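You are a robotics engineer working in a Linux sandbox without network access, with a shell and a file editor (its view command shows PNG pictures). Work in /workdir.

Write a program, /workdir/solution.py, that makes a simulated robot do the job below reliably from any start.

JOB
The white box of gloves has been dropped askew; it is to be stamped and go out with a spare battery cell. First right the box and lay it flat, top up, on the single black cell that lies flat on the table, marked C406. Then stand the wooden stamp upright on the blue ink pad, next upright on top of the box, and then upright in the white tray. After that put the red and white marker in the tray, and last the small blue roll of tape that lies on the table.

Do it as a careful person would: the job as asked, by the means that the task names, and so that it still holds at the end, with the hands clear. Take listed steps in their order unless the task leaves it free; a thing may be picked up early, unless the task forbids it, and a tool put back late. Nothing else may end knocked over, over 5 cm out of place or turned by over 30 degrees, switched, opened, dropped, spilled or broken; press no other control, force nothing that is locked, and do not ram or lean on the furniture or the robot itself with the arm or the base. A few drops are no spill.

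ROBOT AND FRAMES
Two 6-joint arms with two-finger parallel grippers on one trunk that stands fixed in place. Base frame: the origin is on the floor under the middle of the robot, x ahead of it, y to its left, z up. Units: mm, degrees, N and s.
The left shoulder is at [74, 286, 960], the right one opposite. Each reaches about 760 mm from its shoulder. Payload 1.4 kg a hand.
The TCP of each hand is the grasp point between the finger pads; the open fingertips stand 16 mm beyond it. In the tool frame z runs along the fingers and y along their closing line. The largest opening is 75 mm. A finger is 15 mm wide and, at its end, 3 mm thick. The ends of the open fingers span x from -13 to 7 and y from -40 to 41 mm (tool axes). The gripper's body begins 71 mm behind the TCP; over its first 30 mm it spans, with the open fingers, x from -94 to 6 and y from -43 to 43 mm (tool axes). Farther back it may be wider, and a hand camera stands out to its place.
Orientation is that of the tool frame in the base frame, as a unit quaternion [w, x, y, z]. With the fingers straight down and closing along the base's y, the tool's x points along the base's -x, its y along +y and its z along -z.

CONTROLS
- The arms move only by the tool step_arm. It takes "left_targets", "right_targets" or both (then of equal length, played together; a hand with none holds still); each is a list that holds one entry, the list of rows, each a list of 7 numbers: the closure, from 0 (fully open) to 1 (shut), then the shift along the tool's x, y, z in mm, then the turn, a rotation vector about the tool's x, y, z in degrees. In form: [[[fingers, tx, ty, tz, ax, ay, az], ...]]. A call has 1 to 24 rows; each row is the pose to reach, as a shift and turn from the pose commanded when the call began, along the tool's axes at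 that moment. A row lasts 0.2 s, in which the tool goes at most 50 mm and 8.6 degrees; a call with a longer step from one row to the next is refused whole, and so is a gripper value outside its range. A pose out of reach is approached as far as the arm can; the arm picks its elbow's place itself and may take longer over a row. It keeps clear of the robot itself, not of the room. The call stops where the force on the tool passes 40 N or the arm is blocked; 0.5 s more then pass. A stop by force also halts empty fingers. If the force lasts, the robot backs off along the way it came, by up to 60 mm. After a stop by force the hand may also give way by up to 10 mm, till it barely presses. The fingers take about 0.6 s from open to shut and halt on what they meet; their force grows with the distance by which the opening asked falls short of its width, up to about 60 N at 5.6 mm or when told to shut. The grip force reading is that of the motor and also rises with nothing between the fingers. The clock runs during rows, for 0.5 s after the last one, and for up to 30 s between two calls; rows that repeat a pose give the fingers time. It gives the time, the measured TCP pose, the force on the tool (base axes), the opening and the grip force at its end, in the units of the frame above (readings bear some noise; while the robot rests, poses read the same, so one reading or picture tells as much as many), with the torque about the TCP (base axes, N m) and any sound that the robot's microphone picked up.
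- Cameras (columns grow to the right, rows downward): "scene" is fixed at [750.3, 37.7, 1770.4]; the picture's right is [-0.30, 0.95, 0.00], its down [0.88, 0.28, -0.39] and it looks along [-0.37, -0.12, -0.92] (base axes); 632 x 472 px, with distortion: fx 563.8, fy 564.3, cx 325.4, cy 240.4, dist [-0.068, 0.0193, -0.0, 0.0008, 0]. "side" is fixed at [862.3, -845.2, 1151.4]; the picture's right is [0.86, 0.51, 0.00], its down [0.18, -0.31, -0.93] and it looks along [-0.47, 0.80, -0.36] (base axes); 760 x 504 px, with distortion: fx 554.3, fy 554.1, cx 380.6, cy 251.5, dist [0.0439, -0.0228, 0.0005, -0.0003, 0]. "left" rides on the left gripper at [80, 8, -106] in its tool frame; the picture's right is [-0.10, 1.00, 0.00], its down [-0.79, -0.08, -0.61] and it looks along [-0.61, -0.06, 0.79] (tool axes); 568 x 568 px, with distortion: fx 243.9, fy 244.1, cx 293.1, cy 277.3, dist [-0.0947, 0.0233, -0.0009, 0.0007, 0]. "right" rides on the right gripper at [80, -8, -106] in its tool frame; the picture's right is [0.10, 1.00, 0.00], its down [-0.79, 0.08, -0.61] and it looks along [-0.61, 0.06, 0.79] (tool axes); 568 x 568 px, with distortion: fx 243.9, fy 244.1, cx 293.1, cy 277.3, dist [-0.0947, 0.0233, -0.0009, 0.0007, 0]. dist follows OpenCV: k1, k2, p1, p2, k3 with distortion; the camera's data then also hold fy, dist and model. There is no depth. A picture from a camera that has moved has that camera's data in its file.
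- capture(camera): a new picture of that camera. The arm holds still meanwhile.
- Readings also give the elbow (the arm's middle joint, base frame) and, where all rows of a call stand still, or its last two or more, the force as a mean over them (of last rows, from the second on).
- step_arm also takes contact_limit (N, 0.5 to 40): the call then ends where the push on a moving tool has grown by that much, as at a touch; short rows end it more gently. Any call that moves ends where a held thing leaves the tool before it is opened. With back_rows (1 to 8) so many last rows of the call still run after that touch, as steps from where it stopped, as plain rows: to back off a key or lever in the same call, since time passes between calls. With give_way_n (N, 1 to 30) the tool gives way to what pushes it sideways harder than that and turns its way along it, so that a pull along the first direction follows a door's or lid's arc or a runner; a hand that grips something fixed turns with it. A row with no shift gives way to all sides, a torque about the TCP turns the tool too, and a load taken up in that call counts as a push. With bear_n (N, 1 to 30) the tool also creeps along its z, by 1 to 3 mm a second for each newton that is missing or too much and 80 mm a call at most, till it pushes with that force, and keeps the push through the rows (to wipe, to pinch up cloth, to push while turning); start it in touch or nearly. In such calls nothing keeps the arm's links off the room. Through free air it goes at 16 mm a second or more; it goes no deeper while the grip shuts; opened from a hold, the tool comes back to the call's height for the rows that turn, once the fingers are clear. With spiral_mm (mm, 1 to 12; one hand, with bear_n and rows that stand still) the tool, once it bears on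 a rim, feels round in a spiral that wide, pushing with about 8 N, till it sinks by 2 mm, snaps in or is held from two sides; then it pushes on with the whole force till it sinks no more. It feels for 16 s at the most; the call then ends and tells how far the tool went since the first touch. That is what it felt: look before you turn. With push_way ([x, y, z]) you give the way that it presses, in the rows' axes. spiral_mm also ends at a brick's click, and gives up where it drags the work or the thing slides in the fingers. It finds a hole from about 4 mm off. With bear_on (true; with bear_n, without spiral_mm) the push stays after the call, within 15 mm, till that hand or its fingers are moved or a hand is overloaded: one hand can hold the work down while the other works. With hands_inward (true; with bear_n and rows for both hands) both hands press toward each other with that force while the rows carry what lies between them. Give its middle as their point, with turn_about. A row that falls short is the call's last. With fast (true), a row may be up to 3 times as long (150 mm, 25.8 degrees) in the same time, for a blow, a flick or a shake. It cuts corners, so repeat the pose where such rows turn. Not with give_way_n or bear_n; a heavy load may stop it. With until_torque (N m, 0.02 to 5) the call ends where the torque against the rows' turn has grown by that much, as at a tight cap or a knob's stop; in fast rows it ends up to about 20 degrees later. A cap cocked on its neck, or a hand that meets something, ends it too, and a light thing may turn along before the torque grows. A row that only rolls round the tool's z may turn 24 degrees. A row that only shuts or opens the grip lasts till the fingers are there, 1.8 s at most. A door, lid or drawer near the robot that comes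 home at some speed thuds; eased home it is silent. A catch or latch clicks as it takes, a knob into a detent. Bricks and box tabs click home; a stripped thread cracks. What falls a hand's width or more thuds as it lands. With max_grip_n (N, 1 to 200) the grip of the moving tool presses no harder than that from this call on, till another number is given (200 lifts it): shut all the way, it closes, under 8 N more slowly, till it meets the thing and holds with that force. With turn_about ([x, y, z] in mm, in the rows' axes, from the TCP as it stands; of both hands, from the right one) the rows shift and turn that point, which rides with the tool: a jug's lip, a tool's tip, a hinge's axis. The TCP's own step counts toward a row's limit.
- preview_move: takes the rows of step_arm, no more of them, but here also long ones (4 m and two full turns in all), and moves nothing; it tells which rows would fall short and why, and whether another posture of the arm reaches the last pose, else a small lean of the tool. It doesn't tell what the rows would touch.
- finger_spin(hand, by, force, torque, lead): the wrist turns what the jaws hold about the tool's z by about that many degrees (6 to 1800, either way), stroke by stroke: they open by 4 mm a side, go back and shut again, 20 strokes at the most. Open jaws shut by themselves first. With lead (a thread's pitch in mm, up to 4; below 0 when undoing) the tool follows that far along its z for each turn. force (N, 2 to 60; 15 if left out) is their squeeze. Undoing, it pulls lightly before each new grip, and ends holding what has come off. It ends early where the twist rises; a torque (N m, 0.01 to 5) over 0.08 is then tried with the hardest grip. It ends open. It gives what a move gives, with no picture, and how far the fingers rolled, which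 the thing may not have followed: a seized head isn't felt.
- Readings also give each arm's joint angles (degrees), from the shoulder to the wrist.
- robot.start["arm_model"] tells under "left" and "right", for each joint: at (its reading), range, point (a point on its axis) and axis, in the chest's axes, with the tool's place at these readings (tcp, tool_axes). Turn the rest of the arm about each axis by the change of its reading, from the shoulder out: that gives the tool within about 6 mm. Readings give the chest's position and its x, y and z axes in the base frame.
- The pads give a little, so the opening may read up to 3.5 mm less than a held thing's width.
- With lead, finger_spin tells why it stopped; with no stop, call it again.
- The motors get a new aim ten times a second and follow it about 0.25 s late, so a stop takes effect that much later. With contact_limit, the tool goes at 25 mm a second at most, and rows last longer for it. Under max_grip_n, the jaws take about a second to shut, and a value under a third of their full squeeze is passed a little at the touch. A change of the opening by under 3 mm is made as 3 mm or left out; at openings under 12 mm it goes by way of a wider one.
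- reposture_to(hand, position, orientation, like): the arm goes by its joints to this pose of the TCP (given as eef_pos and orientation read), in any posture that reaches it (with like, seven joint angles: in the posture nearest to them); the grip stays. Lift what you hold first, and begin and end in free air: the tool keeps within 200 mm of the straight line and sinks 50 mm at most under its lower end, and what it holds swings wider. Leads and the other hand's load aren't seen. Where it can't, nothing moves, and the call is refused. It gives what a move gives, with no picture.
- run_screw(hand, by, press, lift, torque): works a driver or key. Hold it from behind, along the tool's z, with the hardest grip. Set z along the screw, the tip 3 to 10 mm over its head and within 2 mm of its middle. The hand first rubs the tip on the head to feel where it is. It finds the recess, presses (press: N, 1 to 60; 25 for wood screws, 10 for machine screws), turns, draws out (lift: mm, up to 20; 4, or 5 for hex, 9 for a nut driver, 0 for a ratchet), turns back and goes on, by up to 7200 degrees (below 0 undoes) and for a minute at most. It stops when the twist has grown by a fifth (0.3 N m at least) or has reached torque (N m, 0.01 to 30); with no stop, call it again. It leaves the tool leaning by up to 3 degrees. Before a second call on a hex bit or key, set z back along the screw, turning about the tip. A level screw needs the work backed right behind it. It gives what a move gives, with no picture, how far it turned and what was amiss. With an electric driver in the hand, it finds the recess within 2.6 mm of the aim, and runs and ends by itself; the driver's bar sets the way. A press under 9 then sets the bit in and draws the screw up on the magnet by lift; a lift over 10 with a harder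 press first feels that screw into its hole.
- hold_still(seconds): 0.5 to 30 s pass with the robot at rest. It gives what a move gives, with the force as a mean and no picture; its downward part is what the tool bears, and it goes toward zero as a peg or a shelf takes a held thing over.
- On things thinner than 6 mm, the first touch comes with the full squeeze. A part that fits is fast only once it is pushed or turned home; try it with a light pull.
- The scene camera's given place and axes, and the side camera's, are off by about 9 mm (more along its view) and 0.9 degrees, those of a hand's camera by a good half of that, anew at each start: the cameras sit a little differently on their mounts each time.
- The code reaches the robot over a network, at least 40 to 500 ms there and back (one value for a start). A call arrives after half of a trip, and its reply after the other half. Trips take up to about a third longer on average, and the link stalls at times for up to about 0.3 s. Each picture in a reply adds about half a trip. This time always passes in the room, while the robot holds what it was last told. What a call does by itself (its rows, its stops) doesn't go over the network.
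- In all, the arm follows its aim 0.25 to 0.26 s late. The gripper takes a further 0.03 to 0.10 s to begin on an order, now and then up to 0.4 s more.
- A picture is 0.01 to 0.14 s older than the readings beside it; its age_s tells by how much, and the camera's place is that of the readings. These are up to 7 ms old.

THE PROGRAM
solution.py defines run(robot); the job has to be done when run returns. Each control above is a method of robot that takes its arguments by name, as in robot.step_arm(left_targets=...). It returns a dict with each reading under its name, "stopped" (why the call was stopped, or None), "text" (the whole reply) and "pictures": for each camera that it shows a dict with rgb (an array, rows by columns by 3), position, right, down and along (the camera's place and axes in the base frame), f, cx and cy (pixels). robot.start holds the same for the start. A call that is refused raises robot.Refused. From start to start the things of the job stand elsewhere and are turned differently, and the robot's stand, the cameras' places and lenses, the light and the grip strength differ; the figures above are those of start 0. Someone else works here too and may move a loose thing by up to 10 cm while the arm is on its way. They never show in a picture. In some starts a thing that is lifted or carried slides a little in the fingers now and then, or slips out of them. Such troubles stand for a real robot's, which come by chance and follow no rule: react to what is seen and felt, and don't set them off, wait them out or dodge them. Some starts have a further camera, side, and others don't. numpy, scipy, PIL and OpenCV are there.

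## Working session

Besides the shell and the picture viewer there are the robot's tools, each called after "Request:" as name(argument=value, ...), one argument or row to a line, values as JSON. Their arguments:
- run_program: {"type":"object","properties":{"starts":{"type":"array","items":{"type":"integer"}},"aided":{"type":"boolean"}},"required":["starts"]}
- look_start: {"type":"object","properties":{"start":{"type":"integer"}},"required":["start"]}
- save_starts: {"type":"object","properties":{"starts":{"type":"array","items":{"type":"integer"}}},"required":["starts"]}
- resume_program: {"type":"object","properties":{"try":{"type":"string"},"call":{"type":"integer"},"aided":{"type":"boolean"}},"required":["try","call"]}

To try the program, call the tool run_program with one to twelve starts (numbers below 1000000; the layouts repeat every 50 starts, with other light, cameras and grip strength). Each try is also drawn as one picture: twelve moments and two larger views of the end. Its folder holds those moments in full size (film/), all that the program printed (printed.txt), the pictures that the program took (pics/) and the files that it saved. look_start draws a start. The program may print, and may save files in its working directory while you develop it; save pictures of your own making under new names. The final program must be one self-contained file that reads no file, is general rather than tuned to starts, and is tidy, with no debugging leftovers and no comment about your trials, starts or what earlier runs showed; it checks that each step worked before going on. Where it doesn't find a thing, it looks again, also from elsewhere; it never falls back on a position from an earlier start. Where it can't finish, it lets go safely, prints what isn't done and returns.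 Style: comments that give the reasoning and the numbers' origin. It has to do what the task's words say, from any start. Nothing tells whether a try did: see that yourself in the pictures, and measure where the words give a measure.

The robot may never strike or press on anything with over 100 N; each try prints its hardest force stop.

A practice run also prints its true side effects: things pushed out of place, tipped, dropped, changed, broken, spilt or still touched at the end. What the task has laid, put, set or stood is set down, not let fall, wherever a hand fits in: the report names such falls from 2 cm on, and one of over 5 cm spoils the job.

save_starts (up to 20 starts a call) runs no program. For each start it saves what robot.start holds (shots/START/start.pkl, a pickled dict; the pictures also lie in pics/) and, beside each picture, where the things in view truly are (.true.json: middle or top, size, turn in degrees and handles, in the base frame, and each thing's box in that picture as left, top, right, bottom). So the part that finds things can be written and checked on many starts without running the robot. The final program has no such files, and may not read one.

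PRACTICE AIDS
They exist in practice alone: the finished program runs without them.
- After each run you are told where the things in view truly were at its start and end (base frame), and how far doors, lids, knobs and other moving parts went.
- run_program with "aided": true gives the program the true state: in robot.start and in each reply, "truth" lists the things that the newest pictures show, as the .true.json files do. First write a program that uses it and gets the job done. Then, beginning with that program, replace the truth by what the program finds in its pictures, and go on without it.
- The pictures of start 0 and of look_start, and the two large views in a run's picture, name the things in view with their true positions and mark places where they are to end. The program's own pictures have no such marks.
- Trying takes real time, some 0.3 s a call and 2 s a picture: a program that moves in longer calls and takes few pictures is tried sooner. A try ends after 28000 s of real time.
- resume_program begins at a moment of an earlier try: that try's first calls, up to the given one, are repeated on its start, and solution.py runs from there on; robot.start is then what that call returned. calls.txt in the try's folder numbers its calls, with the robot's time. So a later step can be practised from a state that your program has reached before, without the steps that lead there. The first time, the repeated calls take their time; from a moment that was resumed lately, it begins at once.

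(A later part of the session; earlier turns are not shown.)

```bash
cd /workdir && cat src/p3_plan.py harness.py
```

```text
# ---------------------------------------------------------------- keeping clear

# The robot's shelf, its mast and the feet of its arms, as the fixed cameras show them.
TRUNK = [Solid(cuboid((-60, 180), (-400, 400), (853, 893))), Solid(cuboid((-45, 45), (-45, 45), (893, 1600)))]
TRUNK += [Solid(lathe([(-67, 45), (45, 45)], 8) + arm_base(side)) for side in (-1, 1)]
FINGERTIP = np.array([6.5, 0, 16.5])
TOO_RISKY = 4       # about 2 mm of overlap at the fingertips, to which the soft arm gives way


class Room:
    """What one arm has to keep clear of, as the world is known now; the other arm is parked aside."""

    def __init__(self, world, hand, handled=None, carried=False):
        self.world, self.hand, self.side = world, hand, SIDE[hand]
        solids = {name: SHAPES[name].solids for name in world.lying() if not (carried and name == handled)}
        if handled == 'box' and 'tray' in solids:
            # Level fingers could pass its thin walls unnoticed, between the points that stand for them.
            solids['tray'] = [Solid(SHAPES['tray'].corners)]
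        self.obstacles = [(world.pose(name), solids[name]) for name in solids]
        self.obstacles += [(np.eye(4), [solid]) for solid in TRUNK]
        if 'console' in world.anchor:
            self.obstacles += [(world.pose('console'), [solid]) for solid in FIXTURE]

    def risk(self, points, radii, error):
        """For each set of balls: every obstacle adds 1 if they touch it, and e times less for each
        `error` of room that is left."""
        sets, spots = points.shape[:-1], np.ascontiguousarray(points.reshape(-1, 3).T, 'f4')
        radii, error = (np.broadcast_to(np.float32(a), sets).ravel() for a in (radii, error))
        worst = [((spots[2] - TABLE_Z - radii) / error).reshape(sets).min(-1)]
        for T, solids in self.obstacles:
            corners, into = np.vstack([solid.corners for solid in solids]).astype('f4'), inverse(T).astype('f4')
            local = into[:3, :3] @ spots + into[:3, 3:]
            # The gap to a box around all its solids is good enough for what is far from it.
            gap = np.maximum(corners.min(0)[:, None] - local, local - corners.max(0)[:, None]).max(0)
            close = np.flatnonzero(gap < radii + 6 * error)
            gap[close] = np.min([(solid.planes[:, :3] @ local[:, close] + solid.planes[:, 3:]).max(0)
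                                 for solid in solids], 0)
            worst.append(((gap - radii) / error).reshape(sets).min(-1))
        return np.exp(-np.maximum(worst, -8)).sum(0)

    def arm_risk(self, q, opening, load=np.empty((0, 3)), slack=0):
        """The risk at joint readings q, with a load given by points in the tool's frame."""
        q = q + self.world.part((self.hand, 'joints'), None)
        T = forward(self.side, q)[0]
        finger = FINGER_POINTS + opening / 2 * Y
        points = np.vstack([finger, finger * [1, -1, 1], load])
        centres, radii = arm_balls(self.side, q)
        centres, radii = centres[..., :-3, :], np.r_[np.zeros(len(points)), radii[:-3]]    # not those at the shoulder
        points = np.concatenate([carry(T, points), centres], -2)
        # After a close look the fingertips are good to 1.5 mm, and the hand's attitude to 1.2 degrees.
        away = length(points - carry(T, FINGERTIP[None]))[0]
        error = 1.5 + slack + .02 * np.minimum(away, 250)
        return self.risk(points + self.world.part((self.hand, 'base'), None), radii, error)

    def reach_cost(self, poses):
        """Joint readings for sets of poses, and what their nearness to the joints' limits costs."""
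        q = self.world.reading_for(self.hand, poses)
        room = joint_room(q).min(-1)
        return q, np.where(room > 1.5, 3 * np.exp(-np.maximum(room, 0) / 4), np.inf)

    def touch_cost(self, q, opening):
        """For sets of joint readings: 3 for the worst risk of 1."""
        risk = self.arm_risk(q.reshape(-1, 6), opening).reshape(q.shape[:-1]).max(-1)
        return np.where(risk < TOO_RISKY, 3 * risk, np.inf)

    def route(self, start, goal, opening, load=np.empty((0, 3))):
        """Joint readings to pass on the way to the goal, joined by straight lines in joint space;
        None if every way tried runs into something."""
        def raised(q, height):
            return np.clip(joints_for(self.side, shift(height * Z) @ forward(self.side, q)[0]),
                           JOINT_MIN + 3, JOINT_MAX - 3) if height else q

        def leg_cost(a, b):
            travel = joint_travel(self.side, a, b)
            steps = np.linspace(a, b, int(travel / 15) + 2)
            # On its way the arm strays a few millimetres more than where it is watched.
            risk = self.arm_risk(steps, opening, load, slack=2.5)
            return np.inf if risk.max() > limit else travel * (1 / 300 + risk.mean() / 4)

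        limit = max(1, 1.2 * self.arm_risk(np.array([start, goal]), opening, load, slack=2.5).max())
        heights = (0, 30, 70, 130, 200)
        ups, downs = ([(raised(q, h), leg_cost(q, raised(q, h))) for h in heights] for q in (start, goal))
        ways = [(up + leg_cost(a, b) + down, [a, b]) for i, (a, up) in enumerate(ups)
                for j, (b, down) in enumerate(downs) if up + down < np.inf and (abs(i - j) < 2 or i * j == 0)]
        if not any(cost < np.inf for cost, _ in ways) and not len(load):
            middle = np.array([0., 10, 85, 75, 90, 0])      # high and close to the robot, fingers down
            ways = [(up + leg_cost(a, middle) + leg_cost(middle, b) + down, [a, middle, b])
                    for a, up in ups for b, down in downs if up + down < np.inf]
        cost, stops = min(ways, key=lambda way: way[0], default=(np.inf, None))
        if cost == np.inf:
            return None
        return [q for q in stops if q is not start and q is not goal] + [goal]


def joint_travel(side, a, b):
    """About how far the hand goes between two sets of joint angles; a degree of turn counts as 4 mm."""
    T = forward(side, np.linspace(a, b, 7))[0]
    cosine = (np.einsum('nij,nij->n', T[1:, :3, :3], T[:-1, :3, :3]) - 1) / 2
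    return 6 * max(length(np.diff(T[:, :3, 3], axis=0)).max(), 4 * np.degrees(np.arccos(min(cosine.min(), 1))))


# ---------------------------------------------------------------- grasps and set-downs

HOVER = 55 * Z      # high enough for the open fingers to pass over what they are to take


class Grasps:
    """Ways to take a thing, as arrays with one entry for each.

    hold: the tool's pose in the thing's frame once the fingers are shut.
    entry: that pose while they are still open.
    way_out: the shift in the thing's frame that frees the fingers; None if they leave upward.
    """

    def __init__(self, hold, cost, width, opening, entry=None, way_out=None):
        self.hold, self.cost, self.width, self.opening, self.way_out = hold, cost, width, opening, way_out
        self.entry = hold if entry is None else entry

    def stand_off(self, T, index):
        """The shift that frees the fingers from the thing at T."""
        if self.way_out is None:
            return HOVER + 0 * T[..., :3, 3]
        return (T[..., :3, :3] @ self.way_out[index][..., None])[..., 0]


def _from_above(middle, headings, tilts, contact, width, opening):
    """Grasps with a level closing line, about which the fingers lean; leaning is what lengthens the reach."""
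    a, tilt = grid(headings, tilts).T
    hold = shift(middle) @ turn(Z, a) @ turn(Y, 90 - tilt) @ AHEAD @ shift(-np.array(contact))
    return Grasps(hold, (tilt / 65) ** 2, width, opening)


def _pinches():
    """Only the box's 66 mm of height fit between the fingers, so it is pinched by top and bottom,
    with level fingers, somewhere along an edge that stands free."""
    holds, entries, ways, pitches = [], [], [], []
    for facing, half_length, half_width in ((0, 107, 61), (90, 61, 107), (180, 107, 61), (270, 61, 107)):
        across = half_width - np.r_[8, 14, 20, 28:half_width:16]
        u, depth, skew, roll, pitch = grid(np.r_[across, -across], (17, 21, 26, 34), range(-60, 61, 10), (-90, 90),
                                           (0, 3, 6)).T
        tip = turn(Z, facing) @ shift(np.c_[depth - half_length, u, 0 * u + 33]) @ turn(Z, skew)
        tool = turn(X, roll) @ AHEAD @ shift(-FINGERTIP)
        holds.append(tip @ tool)
        entries.append(tip @ shift(-10 * X) @ turn(Y, pitch) @ shift(10 * X) @ tool)
        ways.append(-(depth[:, None] + 14) * turn(Z, facing)[:3, 0])
        pitches.append(pitch)
    hold, entry, way_out, pitch = (np.concatenate(a) for a in (holds, entries, ways, pitches))
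    # The box's 4 N pry the jaws apart the harder, the shorter the pads' hold is along the lever.
    pad = grid(np.arange(-34, 8, 3), [0], np.arange(-26, 17, 3))
    pad = carry(hold, pad[pad[:, 0] > np.interp(-pad[:, 2], -FINGER[:, 0], FINGER[:, 1])])[..., :2]
    inside = (abs(pad) < (105, 59)).all(-1)
    middle = (pad * inside[..., None]).sum(1) / np.maximum(inside.sum(1), 1)[:, None]
    along = np.einsum('npk,nk->np', pad - middle[:, None], unit(middle))
    extent = np.sqrt(12 * (along ** 2 * inside).sum(1) / np.maximum(inside.sum(1), 1))
    prying = 4 * length(middle) / np.maximum(extent, 1)
    freed = ~(abs(pad + way_out[:, None, :2]) < (115, 69)).all(-1).any(-1)
    keep = freed & (prying < 36)        # the grip has about 60 N
    return Grasps(hold[keep], ((prying / 24) ** 3 + (pitch / 8) ** 2)[keep], 66, 75, entry[keep], way_out[keep])


# The marker and the tape are so low that only the fingers' last 7 mm get below their middle.
GRASPS = {'box': _pinches(),
          'stamp': _from_above(62 * Z, range(0, 360, 15), (-20, 0, 15, 30, 40, 50, 60, 68), (-3, 0, -2), 31, 56),
          'marker': _from_above(9 * Z, (0, 180), range(-40, 61, 5), (3.5, 0, 10), 17, 42),
          'tape': _from_above(10.5 * Z, range(0, 360, 10), (0, 10, 20, 30, 38, 46, 54), (3, 0, 10), 62, 75)}


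# Where things go in the tray, in the order in which they come: spots as (to the left, away from the robot),
# and the room wanted around them.  The marker lies aslant, so that the left arm can lean along it.
BERTHS = {'stamp': ([(-62, -28)], 0), 'marker': (np.linspace((35, -50), (-50, 50), 9), 18), 'tape': ([(52, 22)], 40)}


def set_downs(world, name, goal):
    """Poses in which the thing may end, in the goal's frame, and what each costs."""
    if goal == 'cell':
        x, y, a = grid(range(-18, 19, 6), range(-18, 19, 6), range(0, 360, 10)).T
        cost = (x ** 2 + y ** 2) / 18 ** 2 + np.sqrt(abs(np.sin(np.radians(a))))     # squarely on it is tidiest
    elif goal == 'pad':
        # Turned by 20 degrees, the stamp's 62 x 32 mm still fit on the 96 x 58 mm of ink.
        x, y, a = grid((-10, 0, 10), [0], (-20, -10, 0, 10, 20, 160, 170, 180, 190, 200)).T
        cost = (x / 20) ** 2 + (np.sin(np.radians(a)) / .5) ** 2
    elif goal == 'box':
        x, y, a = grid(range(-45, 46, 15), range(-24, 25, 12), range(0, 360, 15)).T
        cost = (x / 40) ** 2 + (y / 25) ** 2
    else:
        x, y, a = grid(range(-72, 73, 8), range(-48, 49, 8), range(0, 360, 15)).T
        T = world.pose('tray')
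        berths = {key: np.array(spots) * np.sign([T[1, 0], T[0, 1]]) for key, (spots, _) in BERTHS.items()}
        cost = (length(np.c_[x, y] - berths[name].mean(0)) / 30) ** 2
        points = carry(shift(np.c_[x, y, 0 * x]) @ turn(Z, a), surface(name))[..., :2]
        for later in list(BERTHS)[list(BERTHS).index(name) + 1:]:
            gap = length(points[:, :, None] - berths[later]).min((1, 2)) - BERTHS[later][1]
            cost += 3 * np.exp(-np.maximum(gap, -6) / 6)
        keep = (cost < 14) & (abs(points) < (91, 66)).all((1, 2))
        x, y, a, cost = x[keep], y[keep], a[keep], cost[keep]
    return shift(np.c_[x, y, 0 * x + RESTS_ON[name][goal][2]]) @ turn(Z, a), cost


def surface(name):
    """Some 80 points that stand for a thing while it is carried."""
    edges = SHAPES[name].edges
    return edges[::len(edges) // 80 + 1, :3]


def stance(T, stand_off):
    """The poses that the tool passes around a grasp or a set-down at T."""
    return np.stack([T, shift(stand_off / 2) @ T, shift(stand_off) @ T, shift(HOVER) @ T], -3)


def best_pairs(world, hand, name, goal, index, hold, cost):
    """Pairs these grasps (by their index in GRASPS, hold and cost) with set-downs.  Gives the best few as
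    (cost, position in index, set-down in the goal's frame)."""
    grasps, room = GRASPS[name], Room(world, hand, name, carried=True)
    local, end_cost = set_downs(world, name, goal)
    ends = world.pose(goal) @ local
    # The thing's lowest 9 mm are left out, as it is meant to touch its support.
    body = np.maximum(surface(name), [-np.inf, -np.inf, 9])
    end_cost = end_cost + 5 * np.minimum(room.risk(carry(ends, body), 0, 2.5), 8)
    total = (cost[:, None] + end_cost).ravel()
    starts = world.reading_for(hand, world.pose(name) @ hold)
    order, found = np.argsort(total), []
    for batch in np.array_split(order, len(order) // 4000 + 1):
        # What follows only adds to the costs, so it ends once no pair can beat the best.
        bound = min([pair[0] for pair in found], default=np.inf)
        if total[batch[0]] > bound:
            break
        g, e = np.divmod(batch, len(ends))
        q, extra = room.reach_cost(stance(ends[e] @ hold[g], grasps.stand_off(ends[e], index[g])))
        so_far = total[batch] + extra + (abs(q[:, 0] - starts[g]).max(-1) / (70 if name == 'box' else 200)) ** 2
        keep = np.argsort(so_far)[:min(500, (so_far < bound).sum())]
        if len(keep):
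            costs = so_far[keep] + room.touch_cost(q[keep], grasps.opening)
            found += [(c, g[k], local[e[k]]) for c, k in zip(costs, keep) if c < np.inf]
    return sorted(found, key=lambda pair: pair[0])[:40]


def pick_costs(world, hand, name, index):
    """What it costs to take the thing, as it lies now, with each of these grasps."""
    grasps, room, T = GRASPS[name], Room(world, hand, name), world.pose(name)
    poses = stance(T @ grasps.entry[index], grasps.stand_off(T, index))
    q, cost = room.reach_cost(poses)
    keep = np.flatnonzero(cost < np.inf)
    for batch in np.array_split(keep, len(keep) // 500 + 1) if len(keep) else ():
        cost[batch] += room.touch_cost(q[batch, :3], grasps.opening)
    return cost + grasps.cost[index]


def plan(world, name, goal):
    """The best way to bring the thing to its goal, as (cost, hand, index of the grasp, set-down), or None."""
    grasps, options = GRASPS[name], []
    for hand in SIDE:
        cost = pick_costs(world, hand, name, np.arange(len(grasps.cost)))
        index = np.argsort(cost)[:min(200, (cost < np.inf).sum())]
        if len(index):
            options += [(c, hand, index[k], end)
                        for c, k, end in best_pairs(world, hand, name, goal, index, grasps.hold[index], cost[index])]
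    for option in sorted(options, key=lambda option: option[0])[:12]:
        _, hand, k, end = option
        start, stop = (world.reading_for(hand, shift(HOVER) @ T @ grasps.hold[k])
                       for T in (world.pose(name), world.pose(goal) @ end))
        load = carry(inverse(grasps.hold[k]), surface(name))
        if Room(world, hand, name, carried=True).route(start, stop, grasps.width, load):
            return option
    return None


# ================= development harness (not part of the final program)
import pickle, time, traceback
np.set_printoptions(precision=1, suppress=True, linewidth=200)
_NAMES={'box':('sealed box of gloves',33),'cell':('battery cell',22),'stamp':('rubber stamp',39),'pad':('ink',14),'marker':('marker pen',9),'tray':('white counting tray',20),'tape':('insulating tape',9),'console':('red stop button',71)}
class _D: n=0;log=None;truth={};states=[];moves=[];job=None;t=0
def _log(*a): print(f'[{_D.n}]',*a,file=_D.log,flush=True)
def _truth(r):
    th={t['name']:t for t in r.get('truth') or [] if ('top' not in t or t['name']=='ink') and not (t['name']=='battery cell' and t['centre'][2]>750)}
    return {k:(np.array(th[v].get('centre',th[v].get('top')),float),th[v].get('yaw',0),th[v].get('tilt',0),z) for k,(v,z) in _NAMES.items() if v in th}
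class _Robot:
    def __init__(s,r): s.r=r;s.start=r.start;s.Refused=r.Refused
    def __getattr__(s,k):
        def f(**kw):
            r=getattr(s.r,k)(**kw);_D.n+=1;_D.t=r.get('t',_D.t)
            if k=='capture': _D.pic=r['pictures'][kw['camera']];_D.truth=_truth(r)
            if k=='step_arm':
                _D.reply=r
                if r['stopped'] or 'reach' in r['text'] or 'sound' in r['text'].lower(): _log('TEXT',r['stopped'],[l for l in r['text'].split('\n') if ':' not in l or len(l)>70 or 'sound' in l.lower()])
            return r
        return f
_print=print
def _errs(W,names):
    o=[]
    for n in names:
        if n in _D.truth and n in W.anchor:
            p,yaw,tilt,z=_D.truth[n];o.append((n,carry(W.pose(n),np.array([[0,0,z]]))[0]-p))
    return o
_observe=World.observe
def _obs(W,pic,seek=()):
    t=time.process_time();st=pickle.dumps(W.__dict__)
    T0=W.tool(pic.camera) if pic.camera in SIDE else None
    sup=_observe(W,pic,seek)
    _D.states.append(dict(n=_D.n,cam=pic.camera,state=st,seek=list(seek),meta={k:v for k,v in _D.pic.items() if k!='rgb'},truth=_D.truth,sup=sup))
    e=_errs(W,list(W.anchor));m=np.median([v for _,v in e],0) if e else 0
    d=between(T0,W.tool(pic.camera)) if T0 is not None else np.zeros(6)
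    _log('look',pic.camera,'%.1fs'%(time.process_time()-t),' '.join(f'{k[:3]}{v*100:.0f}' for k,v in sup.items()),'MOVED %s'%list(W.moved) if W.moved else '','d %.1f %.1f'%(length(d[:3]),length(d[3:])),'err',' '.join(f'{n[:3]}{length(v-m):.0f}' for n,v in e if length(v-m)>3.5),
         *[f'held {n} {_D.truth[n][:3]} est tilt {lean(W.pose(n)):.0f} w {W.opening[W.holder[n]]}' for n in W.anchor if W.holder[n] and n in _D.truth])
    return sup
World.observe=_obs
_send=Arm.send
def _snd(A,poses):
    q0=A.world.q[A.hand].copy();a0=joints_for(A.side,A.aim)
    try: _send(A,poses)
    finally: _D.moves.append((_D.n,A.hand,a0,q0,joints_for(A.side,A.aim),A.world.q[A.hand].copy(),dict(A.world.holder),_D.reply[A.hand+'_ft_force'],_D.reply[A.hand+'_grip_width']))
Arm.send=_snd
_bring=Arm.bring
def _brg(A,T,*a,**k):
    n=_D.n;_bring(A,T,*a,**k);d=between(T,A.world.tool(A.hand));_log(' bring',_D.n-n,'miss',d[:3],'%.1f'%length(d[3:]),'z %.0f'%T[2,3])
Arm.bring=_brg
_plan=plan
def plan(W,name,goal,*a,**k):
    t=time.process_time();st=pickle.dumps(W.__dict__);o=_plan(W,name,goal,*a,**k);_D.states.append(dict(n=_D.n,cam='plan',state=st,name=name,goal=goal))
    _log('PLAN',name,goal,'%.1fs'%(time.process_time()-t),o and (round(float(o[0]),1),o[1],int(o[2]),carry(GRASPS[name].hold[o[2]],FINGERTIP[None])[0],o[3][:2,3],round(float(heading(o[3])))));return o
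def print(*a,**k):
    if 'file' not in k: _log('PRINT',*a);a=(f'[{_D.n}]',)+a
    _print(*a,**k)
_run=run
def run(robot):
    _D.n=0;_D.log=open('log.txt','w');_D.states=[];_D.moves=[];t=time.process_time()
    try: _run(_Robot(robot))
    except Exception: traceback.print_exc();traceback.print_exc(file=_D.log)
    finally:
        pickle.dump((_D.states,_D.moves),open('states.pkl','wb'));print('end t %.0f cpu %.0f'%(_D.t,time.process_time()-t));_D.log.close()
```

Request:
run_program(
  starts=[1,3],
  aided=true,
)

```text
start 1: the program ran to its end; ended at 445 s after 217 calls; force stops 0; side effects: none; picture: runs/011_start1/film.png
truly, at the start (base frame, mm): sealed box of gloves middle [507.0, 81.0, 793.0], turned -83.0 degrees; battery cell middle [633.0, -285.0, 742.0], turned -159.0 degrees; rubber stamp middle [324.0, -53.0, 759.0], turned 45.0 degrees; ink top [410.0, -225.0, 734.0], turned 96.0 degrees; white counting tray top [528.0, 101.0, 723.0], turned -90.0 degrees; marker pen middle [376.0, 112.0, 729.0], turned 112.0 degrees; white counting tray middle [528.0, 101.0, 740.0], turned -90.0 degrees; insulating tape middle [443.0, 251.0, 729.0], turned 12.0 degrees; ink pad middle [374.0, -229.0, 728.0], turned 96.0 degrees; red stop button middle [601.0, 368.0, 791.0], slid to 0.0 (shut 0.0, open 8.0)
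truly, at the end (base frame, mm): sealed box of gloves middle [632.0, -288.0, 798.0], turned -108.0 degrees; battery cell middle [633.0, -285.0, 742.0], turned -159.0 degrees; rubber stamp middle [509.0, 44.0, 763.0], turned 151.0 degrees; ink top [410.0, -225.0, 734.0], turned 96.0 degrees; white counting tray top [531.0, 99.0, 723.0], turned -90.0 degrees; marker pen middle [535.0, 93.0, 733.0], turned 150.0 degrees; white counting tray middle [531.0, 99.0, 740.0], turned -90.0 degrees; insulating tape middle [551.0, 147.0, 733.0], turned -35.0 degrees
truly, parts that move: red stop button slides from 0 (shut) to 8 (open) mm: 0 at the start, 0 to 0 on the way, 0 at the end; side clamp switch turns from 0 (shut) to 90 (open) degrees: 0 at the start, 0 to 0 on the way, 0 at the end; blue reset button slides from 0 (shut) to 4 (open) mm: -0 at the start, -0 to -0 on the way, -0 at the end; console power switch turns from 0 (shut) to 90 (open) degrees: 90 at the start, 90 to 90 on the way, 90 at the end; front clamp switch turns from 0 (shut) to 90 (open) degrees: 0 at the start, 0 to 0 on the way, 0 at the end; rear clamp switch turns from 0 (shut) to 90 (open) degrees: 0 at the start, 0 to 0 on the way, 0 at the end; tall yellow clamp slides from 0 (shut) to 20 (open) mm: 0 at the start, 0 to 0 on the way, 0 at the end; short yellow clamp slides from 0 (shut) to 20 (open) mm: 0 at the start, 0 to 0 on the way, 0 at the end
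[217] end t 445 cpu 83

start 3: the program ran to its end; ended at 411 s after 206 calls; force stops 0; side effects: none; picture: runs/011_start3/film.png
truly, at the start (base frame, mm): sealed box of gloves middle [569.0, 81.0, 793.0], turned -83.0 degrees; battery cell middle [689.0, -262.0, 742.0], turned -114.0 degrees; rubber stamp middle [380.0, -19.0, 759.0], turned 156.0 degrees; ink top [454.0, -311.0, 734.0], turned -1.0 degrees; marker pen middle [471.0, 109.0, 729.0], turned -99.0 degrees; white counting tray middle [590.0, 100.0, 740.0], turned -90.0 degrees; insulating tape middle [383.0, 191.0, 729.0], turned 34.0 degrees; ink pad middle [455.0, -275.0, 728.0], turned -1.0 degrees
truly, at the end (base frame, mm): sealed box of gloves middle [683.0, -271.0, 798.0], turned -113.0 degrees; battery cell middle [689.0, -262.0, 742.0], turned -114.0 degrees; rubber stamp middle [567.0, 45.0, 763.0], turned 150.0 degrees; ink top [455.0, -311.0, 734.0], turned -1.0 degrees; white counting tray top [590.0, 100.0, 723.0], turned -90.0 degrees; marker pen middle [591.0, 98.0, 733.0], turned -30.0 degrees; white counting tray middle [590.0, 100.0, 740.0], turned -90.0 degrees; insulating tape middle [608.0, 148.0, 733.0], turned 48.0 degrees; ink pad middle [455.0, -275.0, 728.0], turned -1.0 degrees
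truly, parts that move: red stop button slides from 0 (shut) to 8 (open) mm: 0 at the start, 0 to 0 on the way, 0 at the end; rear clamp switch turns from 0 (shut) to 90 (open) degrees: 0 at the start, 0 to 0 on the way, 0 at the end; front clamp switch turns from 0 (shut) to 90 (open) degrees: 0 at the start, 0 to 0 on the way, 0 at the end; side clamp switch turns from 0 (shut) to 90 (open) degrees: 0 at the start, 0 to 0 on the way, 0 at the end; short yellow clamp slides from 0 (shut) to 20 (open) mm: 0 at the start, 0 to 0 on the way, 0 at the end; tall yellow clamp slides from 0 (shut) to 20 (open) mm: 0 at the start, 0 to 0 on the way, 0 at the end; near black pusher slides from 0 (shut) to 20 (open) mm: 0 at the start, 0 to 0 on the way, 0 at the end; blue reset button slides from 0 (shut) to 4 (open) mm: -0 at the start, -0 to -0 on the way, -0 at the end
[206] end t 411 cpu 107
```

View /workdir/runs/011_start1/film.png

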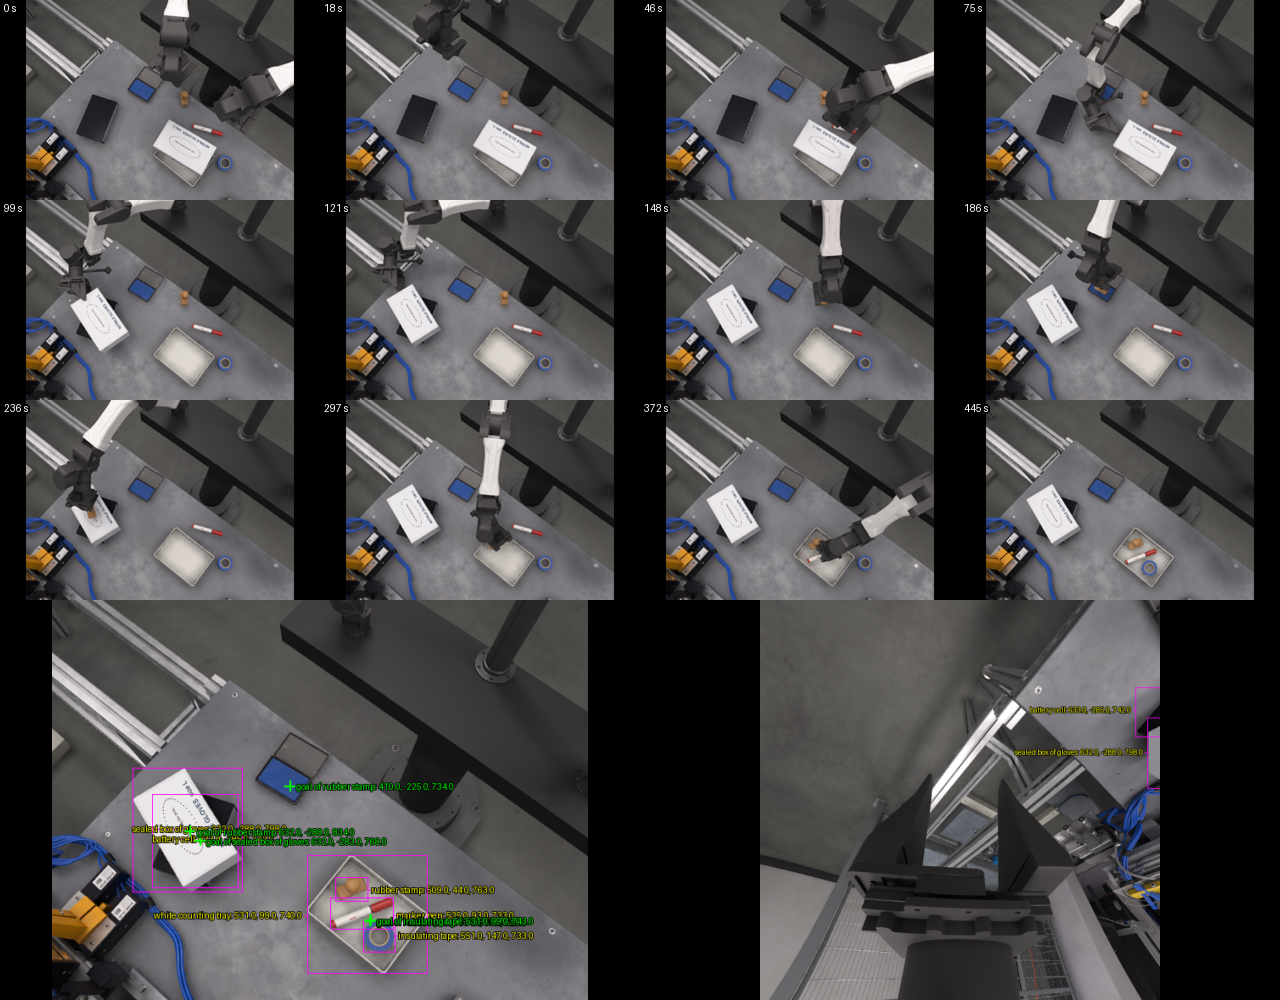

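```bash
cd /workdir && cut -c1-230 runs/011_start1/log.txt
```

```text
[3] look scene 2.7s box96 pad100 sta100 mar100 tap100 cel87 tra94 MOVED ['box', 'pad', 'stamp', 'marker', 'tape', 'cell', 'tray'] d 0.0 0.0 err cel4
[5] look right 0.7s box96 pad96 sta90 mar84 cel71  d 14.1 0.8 err 
[7] look right 0.6s box92 sta81 mar89 tap78 cel67  d 5.0 0.7 err 
[9] look right 0.5s box96 pad100 mar89 cel93  d 2.6 0.6 err 
[13] look left 0.8s box91 pad99 sta97 mar86 tap100 cel95 tra79 con62 MOVED ['console'] d 10.0 1.8 err con23
[15] look left 0.5s box93 pad94 sta100 mar90 cel97 tra86  d 4.3 0.4 err con23
[17] look left 0.9s box97 pad100 sta99 mar90 tap100 cel95 tra74 con67 MOVED ['console'] d 0.9 0.6 err 
[19] PLAN box cell 1.7s (3.9, 'right', 2788, array([-86.,  -1.,  33.]), array([ 0., -6.]), 50)
[24] look right 0.4s box90  d 6.4 1.0 err 
[26]  bring 2 miss [ 0.3 -0.6  0.3] 0.2 z 794
[27] look right 0.4s box98  d 2.3 0.3 err 
[28]  bring 1 miss [ 0.2  0.7 -0.9] 0.2 z 794
[29] look right 0.3s box95  d 1.9 0.1 err 
[30]  bring 1 miss [-0.6  0.8 -0. ] 0.2 z 794
[31] look right 0.4s box93  d 0.7 0.1 err 
[32]  bring 1 miss [0.4 0.3 1.4] 0.4 z 794
[34] look right 0.4s box92  d 1.0 0.1 err 
[37]  bring 2 miss [-1.4  0.6 -5.5] 1.1 z 849
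[38] look right 2.0s box85  d 0.5 0.1 err box4 held box (array([503.,  81., 844.]), -82.0, 2) est tilt 2 w 64.6
[42] look scene 0.6s pad100 sta100 mar100 tap100 cel76 tra98 box97  d 0.0 0.0 err  held box (array([ 634., -290.,  855.]), -109.0, 2) est tilt 2 w 64.6
[43] look right 0.4s cel99 box93  d 0.8 0.5 err  held box (array([ 634., -290.,  855.]), -109.0, 2) est tilt 2 w 64.6
[44]  bring 1 miss [0.6 0.5 1.7] 0.5 z 843
[45] look right 0.6s cel97 box96  d 1.7 0.2 err  held box (array([ 635., -290.,  843.]), -109.0, 0) est tilt 0 w 64.6
[46]  bring 1 miss [-0.1 -0.6 -0.5] 0.6 z 820
[47] look right 0.4s cel96 box94  d 0.4 0.1 err  held box (array([ 634., -290.,  818.]), -109.0, 1) est tilt 1 w 64.6
[49]  bring 2 miss [ 1.  -0.7 -0.5] 0.2 z 808
[52] look right 0.5s cel100 box94  d 1.8 2.5 err  held box (array([ 632., -289.,  801.]), -108.0, 2) est tilt 4 w 64.6
[54]  bring 1 miss [-2.1 -1.1 -1.9] 0.7 z 797
[55] look right 0.3s box96 cel77  d 3.3 1.0 err 
[55] PLAN stamp pad 0.3s (0.6, 'right', 2, array([-4.4,  0. , 41.7]), array([0., 0.]), 0)
[61] look right 1.8s box98 pad99 sta100 mar89 cel87 tra56 con66 MOVED ['console'] d 1.1 0.3 err 
[63]  bring 2 miss [1.3 0.5 0.3] 0.2 z 823
[64] look right 1.8s box98 pad83 sta100 mar89 cel100 tra56  d 0.9 0.2 err 
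[66]  bring 2 miss [-0.1 -0.2  0.5] 0.3 z 799
[67] look right 0.7s pad73 sta92 mar88 tra61  d 0.9 0.3 err 
[68]  bring 1 miss [ 0.6  1.9 -0.7] 0.2 z 779
[70] look right 1.5s pad77 sta97 mar88 tra52  d 2.4 0.2 err 
[72]  bring 1 miss [-0.2  0.3 -1.1] 0.2 z 834
[73] look right 0.7s box98 pad89 mar82 cel92 tra60 sta96  d 1.2 0.2 err  held stamp (array([322., -55., 812.]), 45.0, 1) est tilt 1 w 29.2
[75] look right 0.8s box82 pad87 mar68 cel97 tra62 sta91  d 2.4 0.4 err  held stamp (array([ 409., -224.,  827.]), 96.0, 0) est tilt 1 w 29.2
[77]  bring 2 miss [-0.9  0.7 -0.8] 0.3 z 839
[78] look right 1.9s box81 pad91 mar67 cel99 tra57 sta95  d 0.7 0.1 err  held stamp (array([ 408., -225.,  817.]), 96.0, 1) est tilt 0 w 29.2
[79]  bring 1 miss [-1.8  0.2 -1.4] 0.3 z 816
[80] look right 1.0s box73 pad91 mar62 cel100 tra61 sta94  d 1.9 0.3 err  held stamp (array([ 407., -227.,  793.]), 96.0, 1) est tilt 0 w 29.2
[82]  bring 2 miss [3.1 0.2 1. ] 0.5 z 804
[85] look right 1.2s box46 pad89 mar46 cel100 tra63 sta88  d 0.4 0.2 err  held stamp (array([ 411., -225.,  773.]), 96.0, 1) est tilt 1 w 29.2
[87]  bring 1 miss [0.3 0.4 1.8] 0.3 z 857
[88] look right 0.9s box89 pad90 sta99 mar66 tap63 cel98 tra60  d 1.1 0.2 err 
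[88] PLAN stamp box 0.2s (0.8, 'right', 180, array([ 4. , -2.3, 41.7]), array([0., 0.]), -30)
[91] look right 2.0s box95 pad86 sta94 mar67 tap60 cel99 tra53 con70  d 1.8 0.2 err 
[93]  bring 2 miss [ 0.1 -0.3  0.6] 0.3 z 836
[94] look right 1.9s box95 pad83 sta89 mar63 cel100 tra47 con48  d 0.9 0.2 err 
[96]  bring 2 miss [-0.1 -0.5  0.9] 0.5 z 812
[97] look right 2.1s box91 pad82 sta89 mar65 cel100 tra41 con59 MOVED ['console'] d 1.0 0.1 err 
[99]  bring 2 miss [ 2.7 -0.7  2.2] 0.6 z 792
[101] look right 2.9s box85 pad71 sta79 mar62 cel99 tra34 con55  d 0.4 0.3 err 
[103]  bring 1 miss [-1.1  0.3 -0.4] 0.1 z 847
[104] look right 2.1s box94 pad86 mar68 tap49 cel100 tra38 sta90  d 1.2 0.6 err  held stamp (array([ 410., -226.,  826.]), 96.0, 1) est tilt 2 w 29.2
[107] look right 1.0s box94 tra77 con72 sta76 MOVED ['console'] d 2.3 0.7 err  held stamp (array([ 630., -288.,  923.]), 58.0, 0) est tilt 0 w 29.2
[108]  bring 1 miss [ 0.1 -1.1 -1.2] 0.2 z 937
[109] look right 0.9s box94 tra79 con78 sta81  d 0.9 0.1 err  held stamp (array([ 630., -291.,  914.]), 58.0, 0) est tilt 0 w 29.2
[110]  bring 1 miss [0.4 1.4 2.6] 0.1 z 914
[111] look right 0.7s box95 cel100 tra82 con79 sta79  d 2.3 0.3 err sta4 held stamp (array([ 630., -291.,  896.]), 57.0, 0) est tilt 0 w 29.2
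[112]  bring 1 miss [-1.2  1.  -0.8] 0.3 z 902
[115] look right 0.8s box95 cel100 tra79 con76 sta83  d 2.2 0.2 err  held stamp (array([ 631., -290.,  871.]), 57.0, 0) est tilt 0 w 29.2
[117]  bring 1 miss [ 0.1 -1.   1.4] 0.2 z 955
[118] look right 0.4s box93 sta87 tra81 con77  d 1.2 0.2 err 
[118] PLAN stamp tray 0.5s (1.0, 'right', 156, array([ 1.2, -4.5, 41.7]), array([-56.,  24.]), 60)
[123] look right 0.7s box100 sta90  d 2.2 0.3 err 
[125]  bring 2 miss [0.7 1.1 0.8] 0.4 z 933
[126] look right 0.6s box99 sta84  d 1.4 0.2 err 
[127]  bring 1 miss [-0.4  0.3 -0.5] 0.5 z 908
[128] look right 1.1s box97 sta78  d 0.8 0.2 err 
[129]  bring 1 miss [-1.2 -0.8 -0.7] 0.4 z 889
[131] look right 0.9s box94 sta77  d 0.9 0.1 err 
[133]  bring 1 miss [-3.5 -1.4 -3.8] 0.8 z 944
[134] look right 1.7s box96 sta60  d 1.5 0.2 err  held stamp (array([ 630., -291.,  923.]), 57.0, 0) est tilt 0 w 29.0
[137] look right 1.5s mar74 tap73 tra71 con77 sta91  d 4.5 0.4 err sta4 con18 held stamp (array([507.,  39., 817.]), 151.0, 0) est tilt 0 w 29.0
[138]  bring 1 miss [ 1.9 -0.4 -0. ] 0.2 z 823
[139] look right 1.4s mar72 tap72 tra69 con74 sta91  d 0.7 0.1 err sta4 con18 held stamp (array([506.,  41., 809.]), 151.0, 1) est tilt 0 w 29.0
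[140]  bring 1 miss [ 0.7  1.  -0.9] 0.3 z 800
[141] look right 1.5s mar72 tap65 tra79 con36 sta92  d 0.7 0.2 err sta5 con18 held stamp (array([505.,  42., 785.]), 151.0, 0) est tilt 0 w 29.0
[143]  bring 2 miss [-0.6  1.   0.9] 0.2 z 788
[146] look right 1.2s mar70 tap63 tra79 con43 sta83  d 0.9 0.2 err sta4 con18 held stamp (array([506.,  44., 763.]), 151.0, 1) est tilt 1 w 29.0
[148]  bring 1 miss [-0.6 -0.8 -1.5] 0.1 z 841
[149] look right 0.7s sta98 mar74 tap73 tra76 con62  d 0.9 0.0 err con20
[149] PLAN marker tray 0.4s (3.7, 'left', 38, array([-2.5,  0. ,  2.3]), array([0., 0.]), 60)
[157] look left 0.6s box97 pad81 sta64 mar80 cel98 tra76  d 2.6 0.2 err con20
[158]  bring 1 miss [ 0.9 -1.   0.2] 0.2 z 783
[159] look left 0.9s box98 pad76 sta70 mar72 cel100 tra64  d 1.4 0.2 err con20
[162]  bring 3 miss [-0.4  0.6 -0.2] 0.2 z 758
[163] look left 1.5s box88 pad74 sta56 mar65 cel100 tra58  d 0.6 0.2 err con20
[165]  bring 2 miss [ 2.9 -1.   1.4] 1.0 z 739
[167] look left 1.0s box96 pad74 sta43 mar65 cel84  d 1.2 0.2 err con20
[169]  bring 1 miss [-1.   0.6  0.4] 0.3 z 794
[170] look left 1.9s box98 pad71 sta80 cel80 tra59 mar70  d 1.5 0.2 err con20 held marker (array([374., 115., 782.]), 112.0, 10) est tilt 1 w 15.2
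[174] look left 1.7s box92 pad78 sta77 cel97 tra64 mar70  d 1.5 0.5 err con20 held marker (array([525., 103., 783.]), 150.0, 10) est tilt 0 w 15.2
[175]  bring 1 miss [-3.1  0.3 -3.4] 0.7 z 788
[176] look left 1.5s box91 pad76 sta69 cel98 tra67 mar73  d 2.1 0.2 err con20 held marker (array([525.,  97., 773.]), 150.0, 10) est tilt 1 w 15.2
[177]  bring 1 miss [-0.4  0.3  0.7] 0.3 z 765
[178] look left 2.3s box90 pad83 sta77 tra68 mar59  d 0.9 0.1 err con20 held marker (array([526.,  96., 754.]), 150.0, 10) est tilt 0 w 15.2
[179]  bring 1 miss [-0.  -0.2 -0.2] 0.1 z 753
[182] look left 0.3s box83 pad76 mar0  d 0.4 0.1 err con20 held marker (array([534.,  92., 735.]), 150.0, 10) est tilt 2 w 15.2
[184]  bring 1 miss [ 1.7 -0.7  2.6] 0.6 z 811
[185] look left 1.0s box93 pad84 sta77 mar77 cel98 tra71  d 1.8 0.1 err con20
[185] PLAN tape tray 0.5s (1.2, 'left', 203, array([-1.2,  3.3,  4. ]), array([ 48., -16.]), -135)
[189] look left 0.7s sta70 mar83 tap100 tra84 con48  d 3.6 0.5 err con15
[190]  bring 1 miss [ 1.8  1.6 -0.1] 0.4 z 785
[191] look left 0.7s mar93 tap100 tra65 con81  d 1.4 0.3 err con14
[193]  bring 2 miss [ 0.9  0.5 -0.3] 0.3 z 760
[194] look left 1.5s tap100 tra53 con57  d 0.6 0.3 err con13
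[195]  bring 1 miss [-1.1 -0.9 -0.8] 0.3 z 741
[197] look left 1.5s tap100 tra44  d 2.1 0.3 err con13
[199]  bring 1 miss [-2.   1.  -1.4] 0.3 z 796
[200] look left 0.4s mar81 tra80 con80 tap100  d 0.7 0.3 err con13 held tape (array([442., 251., 783.]), 12.0, 0) est tilt 0 w 60.0
[203] look left 0.7s box100 sta88 mar60 cel79 tra87 tap93  d 0.9 0.4 err con13 held tape (array([545., 148., 788.]), -34.0, 0) est tilt 0 w 60.0
[204]  bring 1 miss [-0.5  0.4 -0.6] 0.2 z 790
[205] look left 0.5s box100 sta75 mar84 cel85 tra82 tap93  d 0.9 0.1 err con13 held tape (array([547., 148., 777.]), -34.0, 1) est tilt 0 w 60.0
[206]  bring 1 miss [ 1.8 -1.5  1. ] 0.2 z 767
[207] look left 0.7s box99 sta58 mar91 cel87 tra79 tap89  d 1.4 0.1 err con13 held tape (array([549., 147., 756.]), -34.0, 1) est tilt 0 w 60.0
[208]  bring 1 miss [-0.9  1.  -1.3] 0.2 z 755
[211] look left 0.8s box97 sta45 mar91 cel88 tra66 tap85  d 1.0 0.1 err con13 held tape (array([551., 147., 734.]), -34.0, 1) est tilt 1 w 60.0
[213]  bring 1 miss [-0.1  0.5 -1.4] 0.6 z 809
[214] look left 0.6s box98 sta76 mar83 tap90 cel100 tra96 MOVED ['cell'] d 0.7 0.2 err cel28 con13
[217] PRINT end t 445 cpu 83
```

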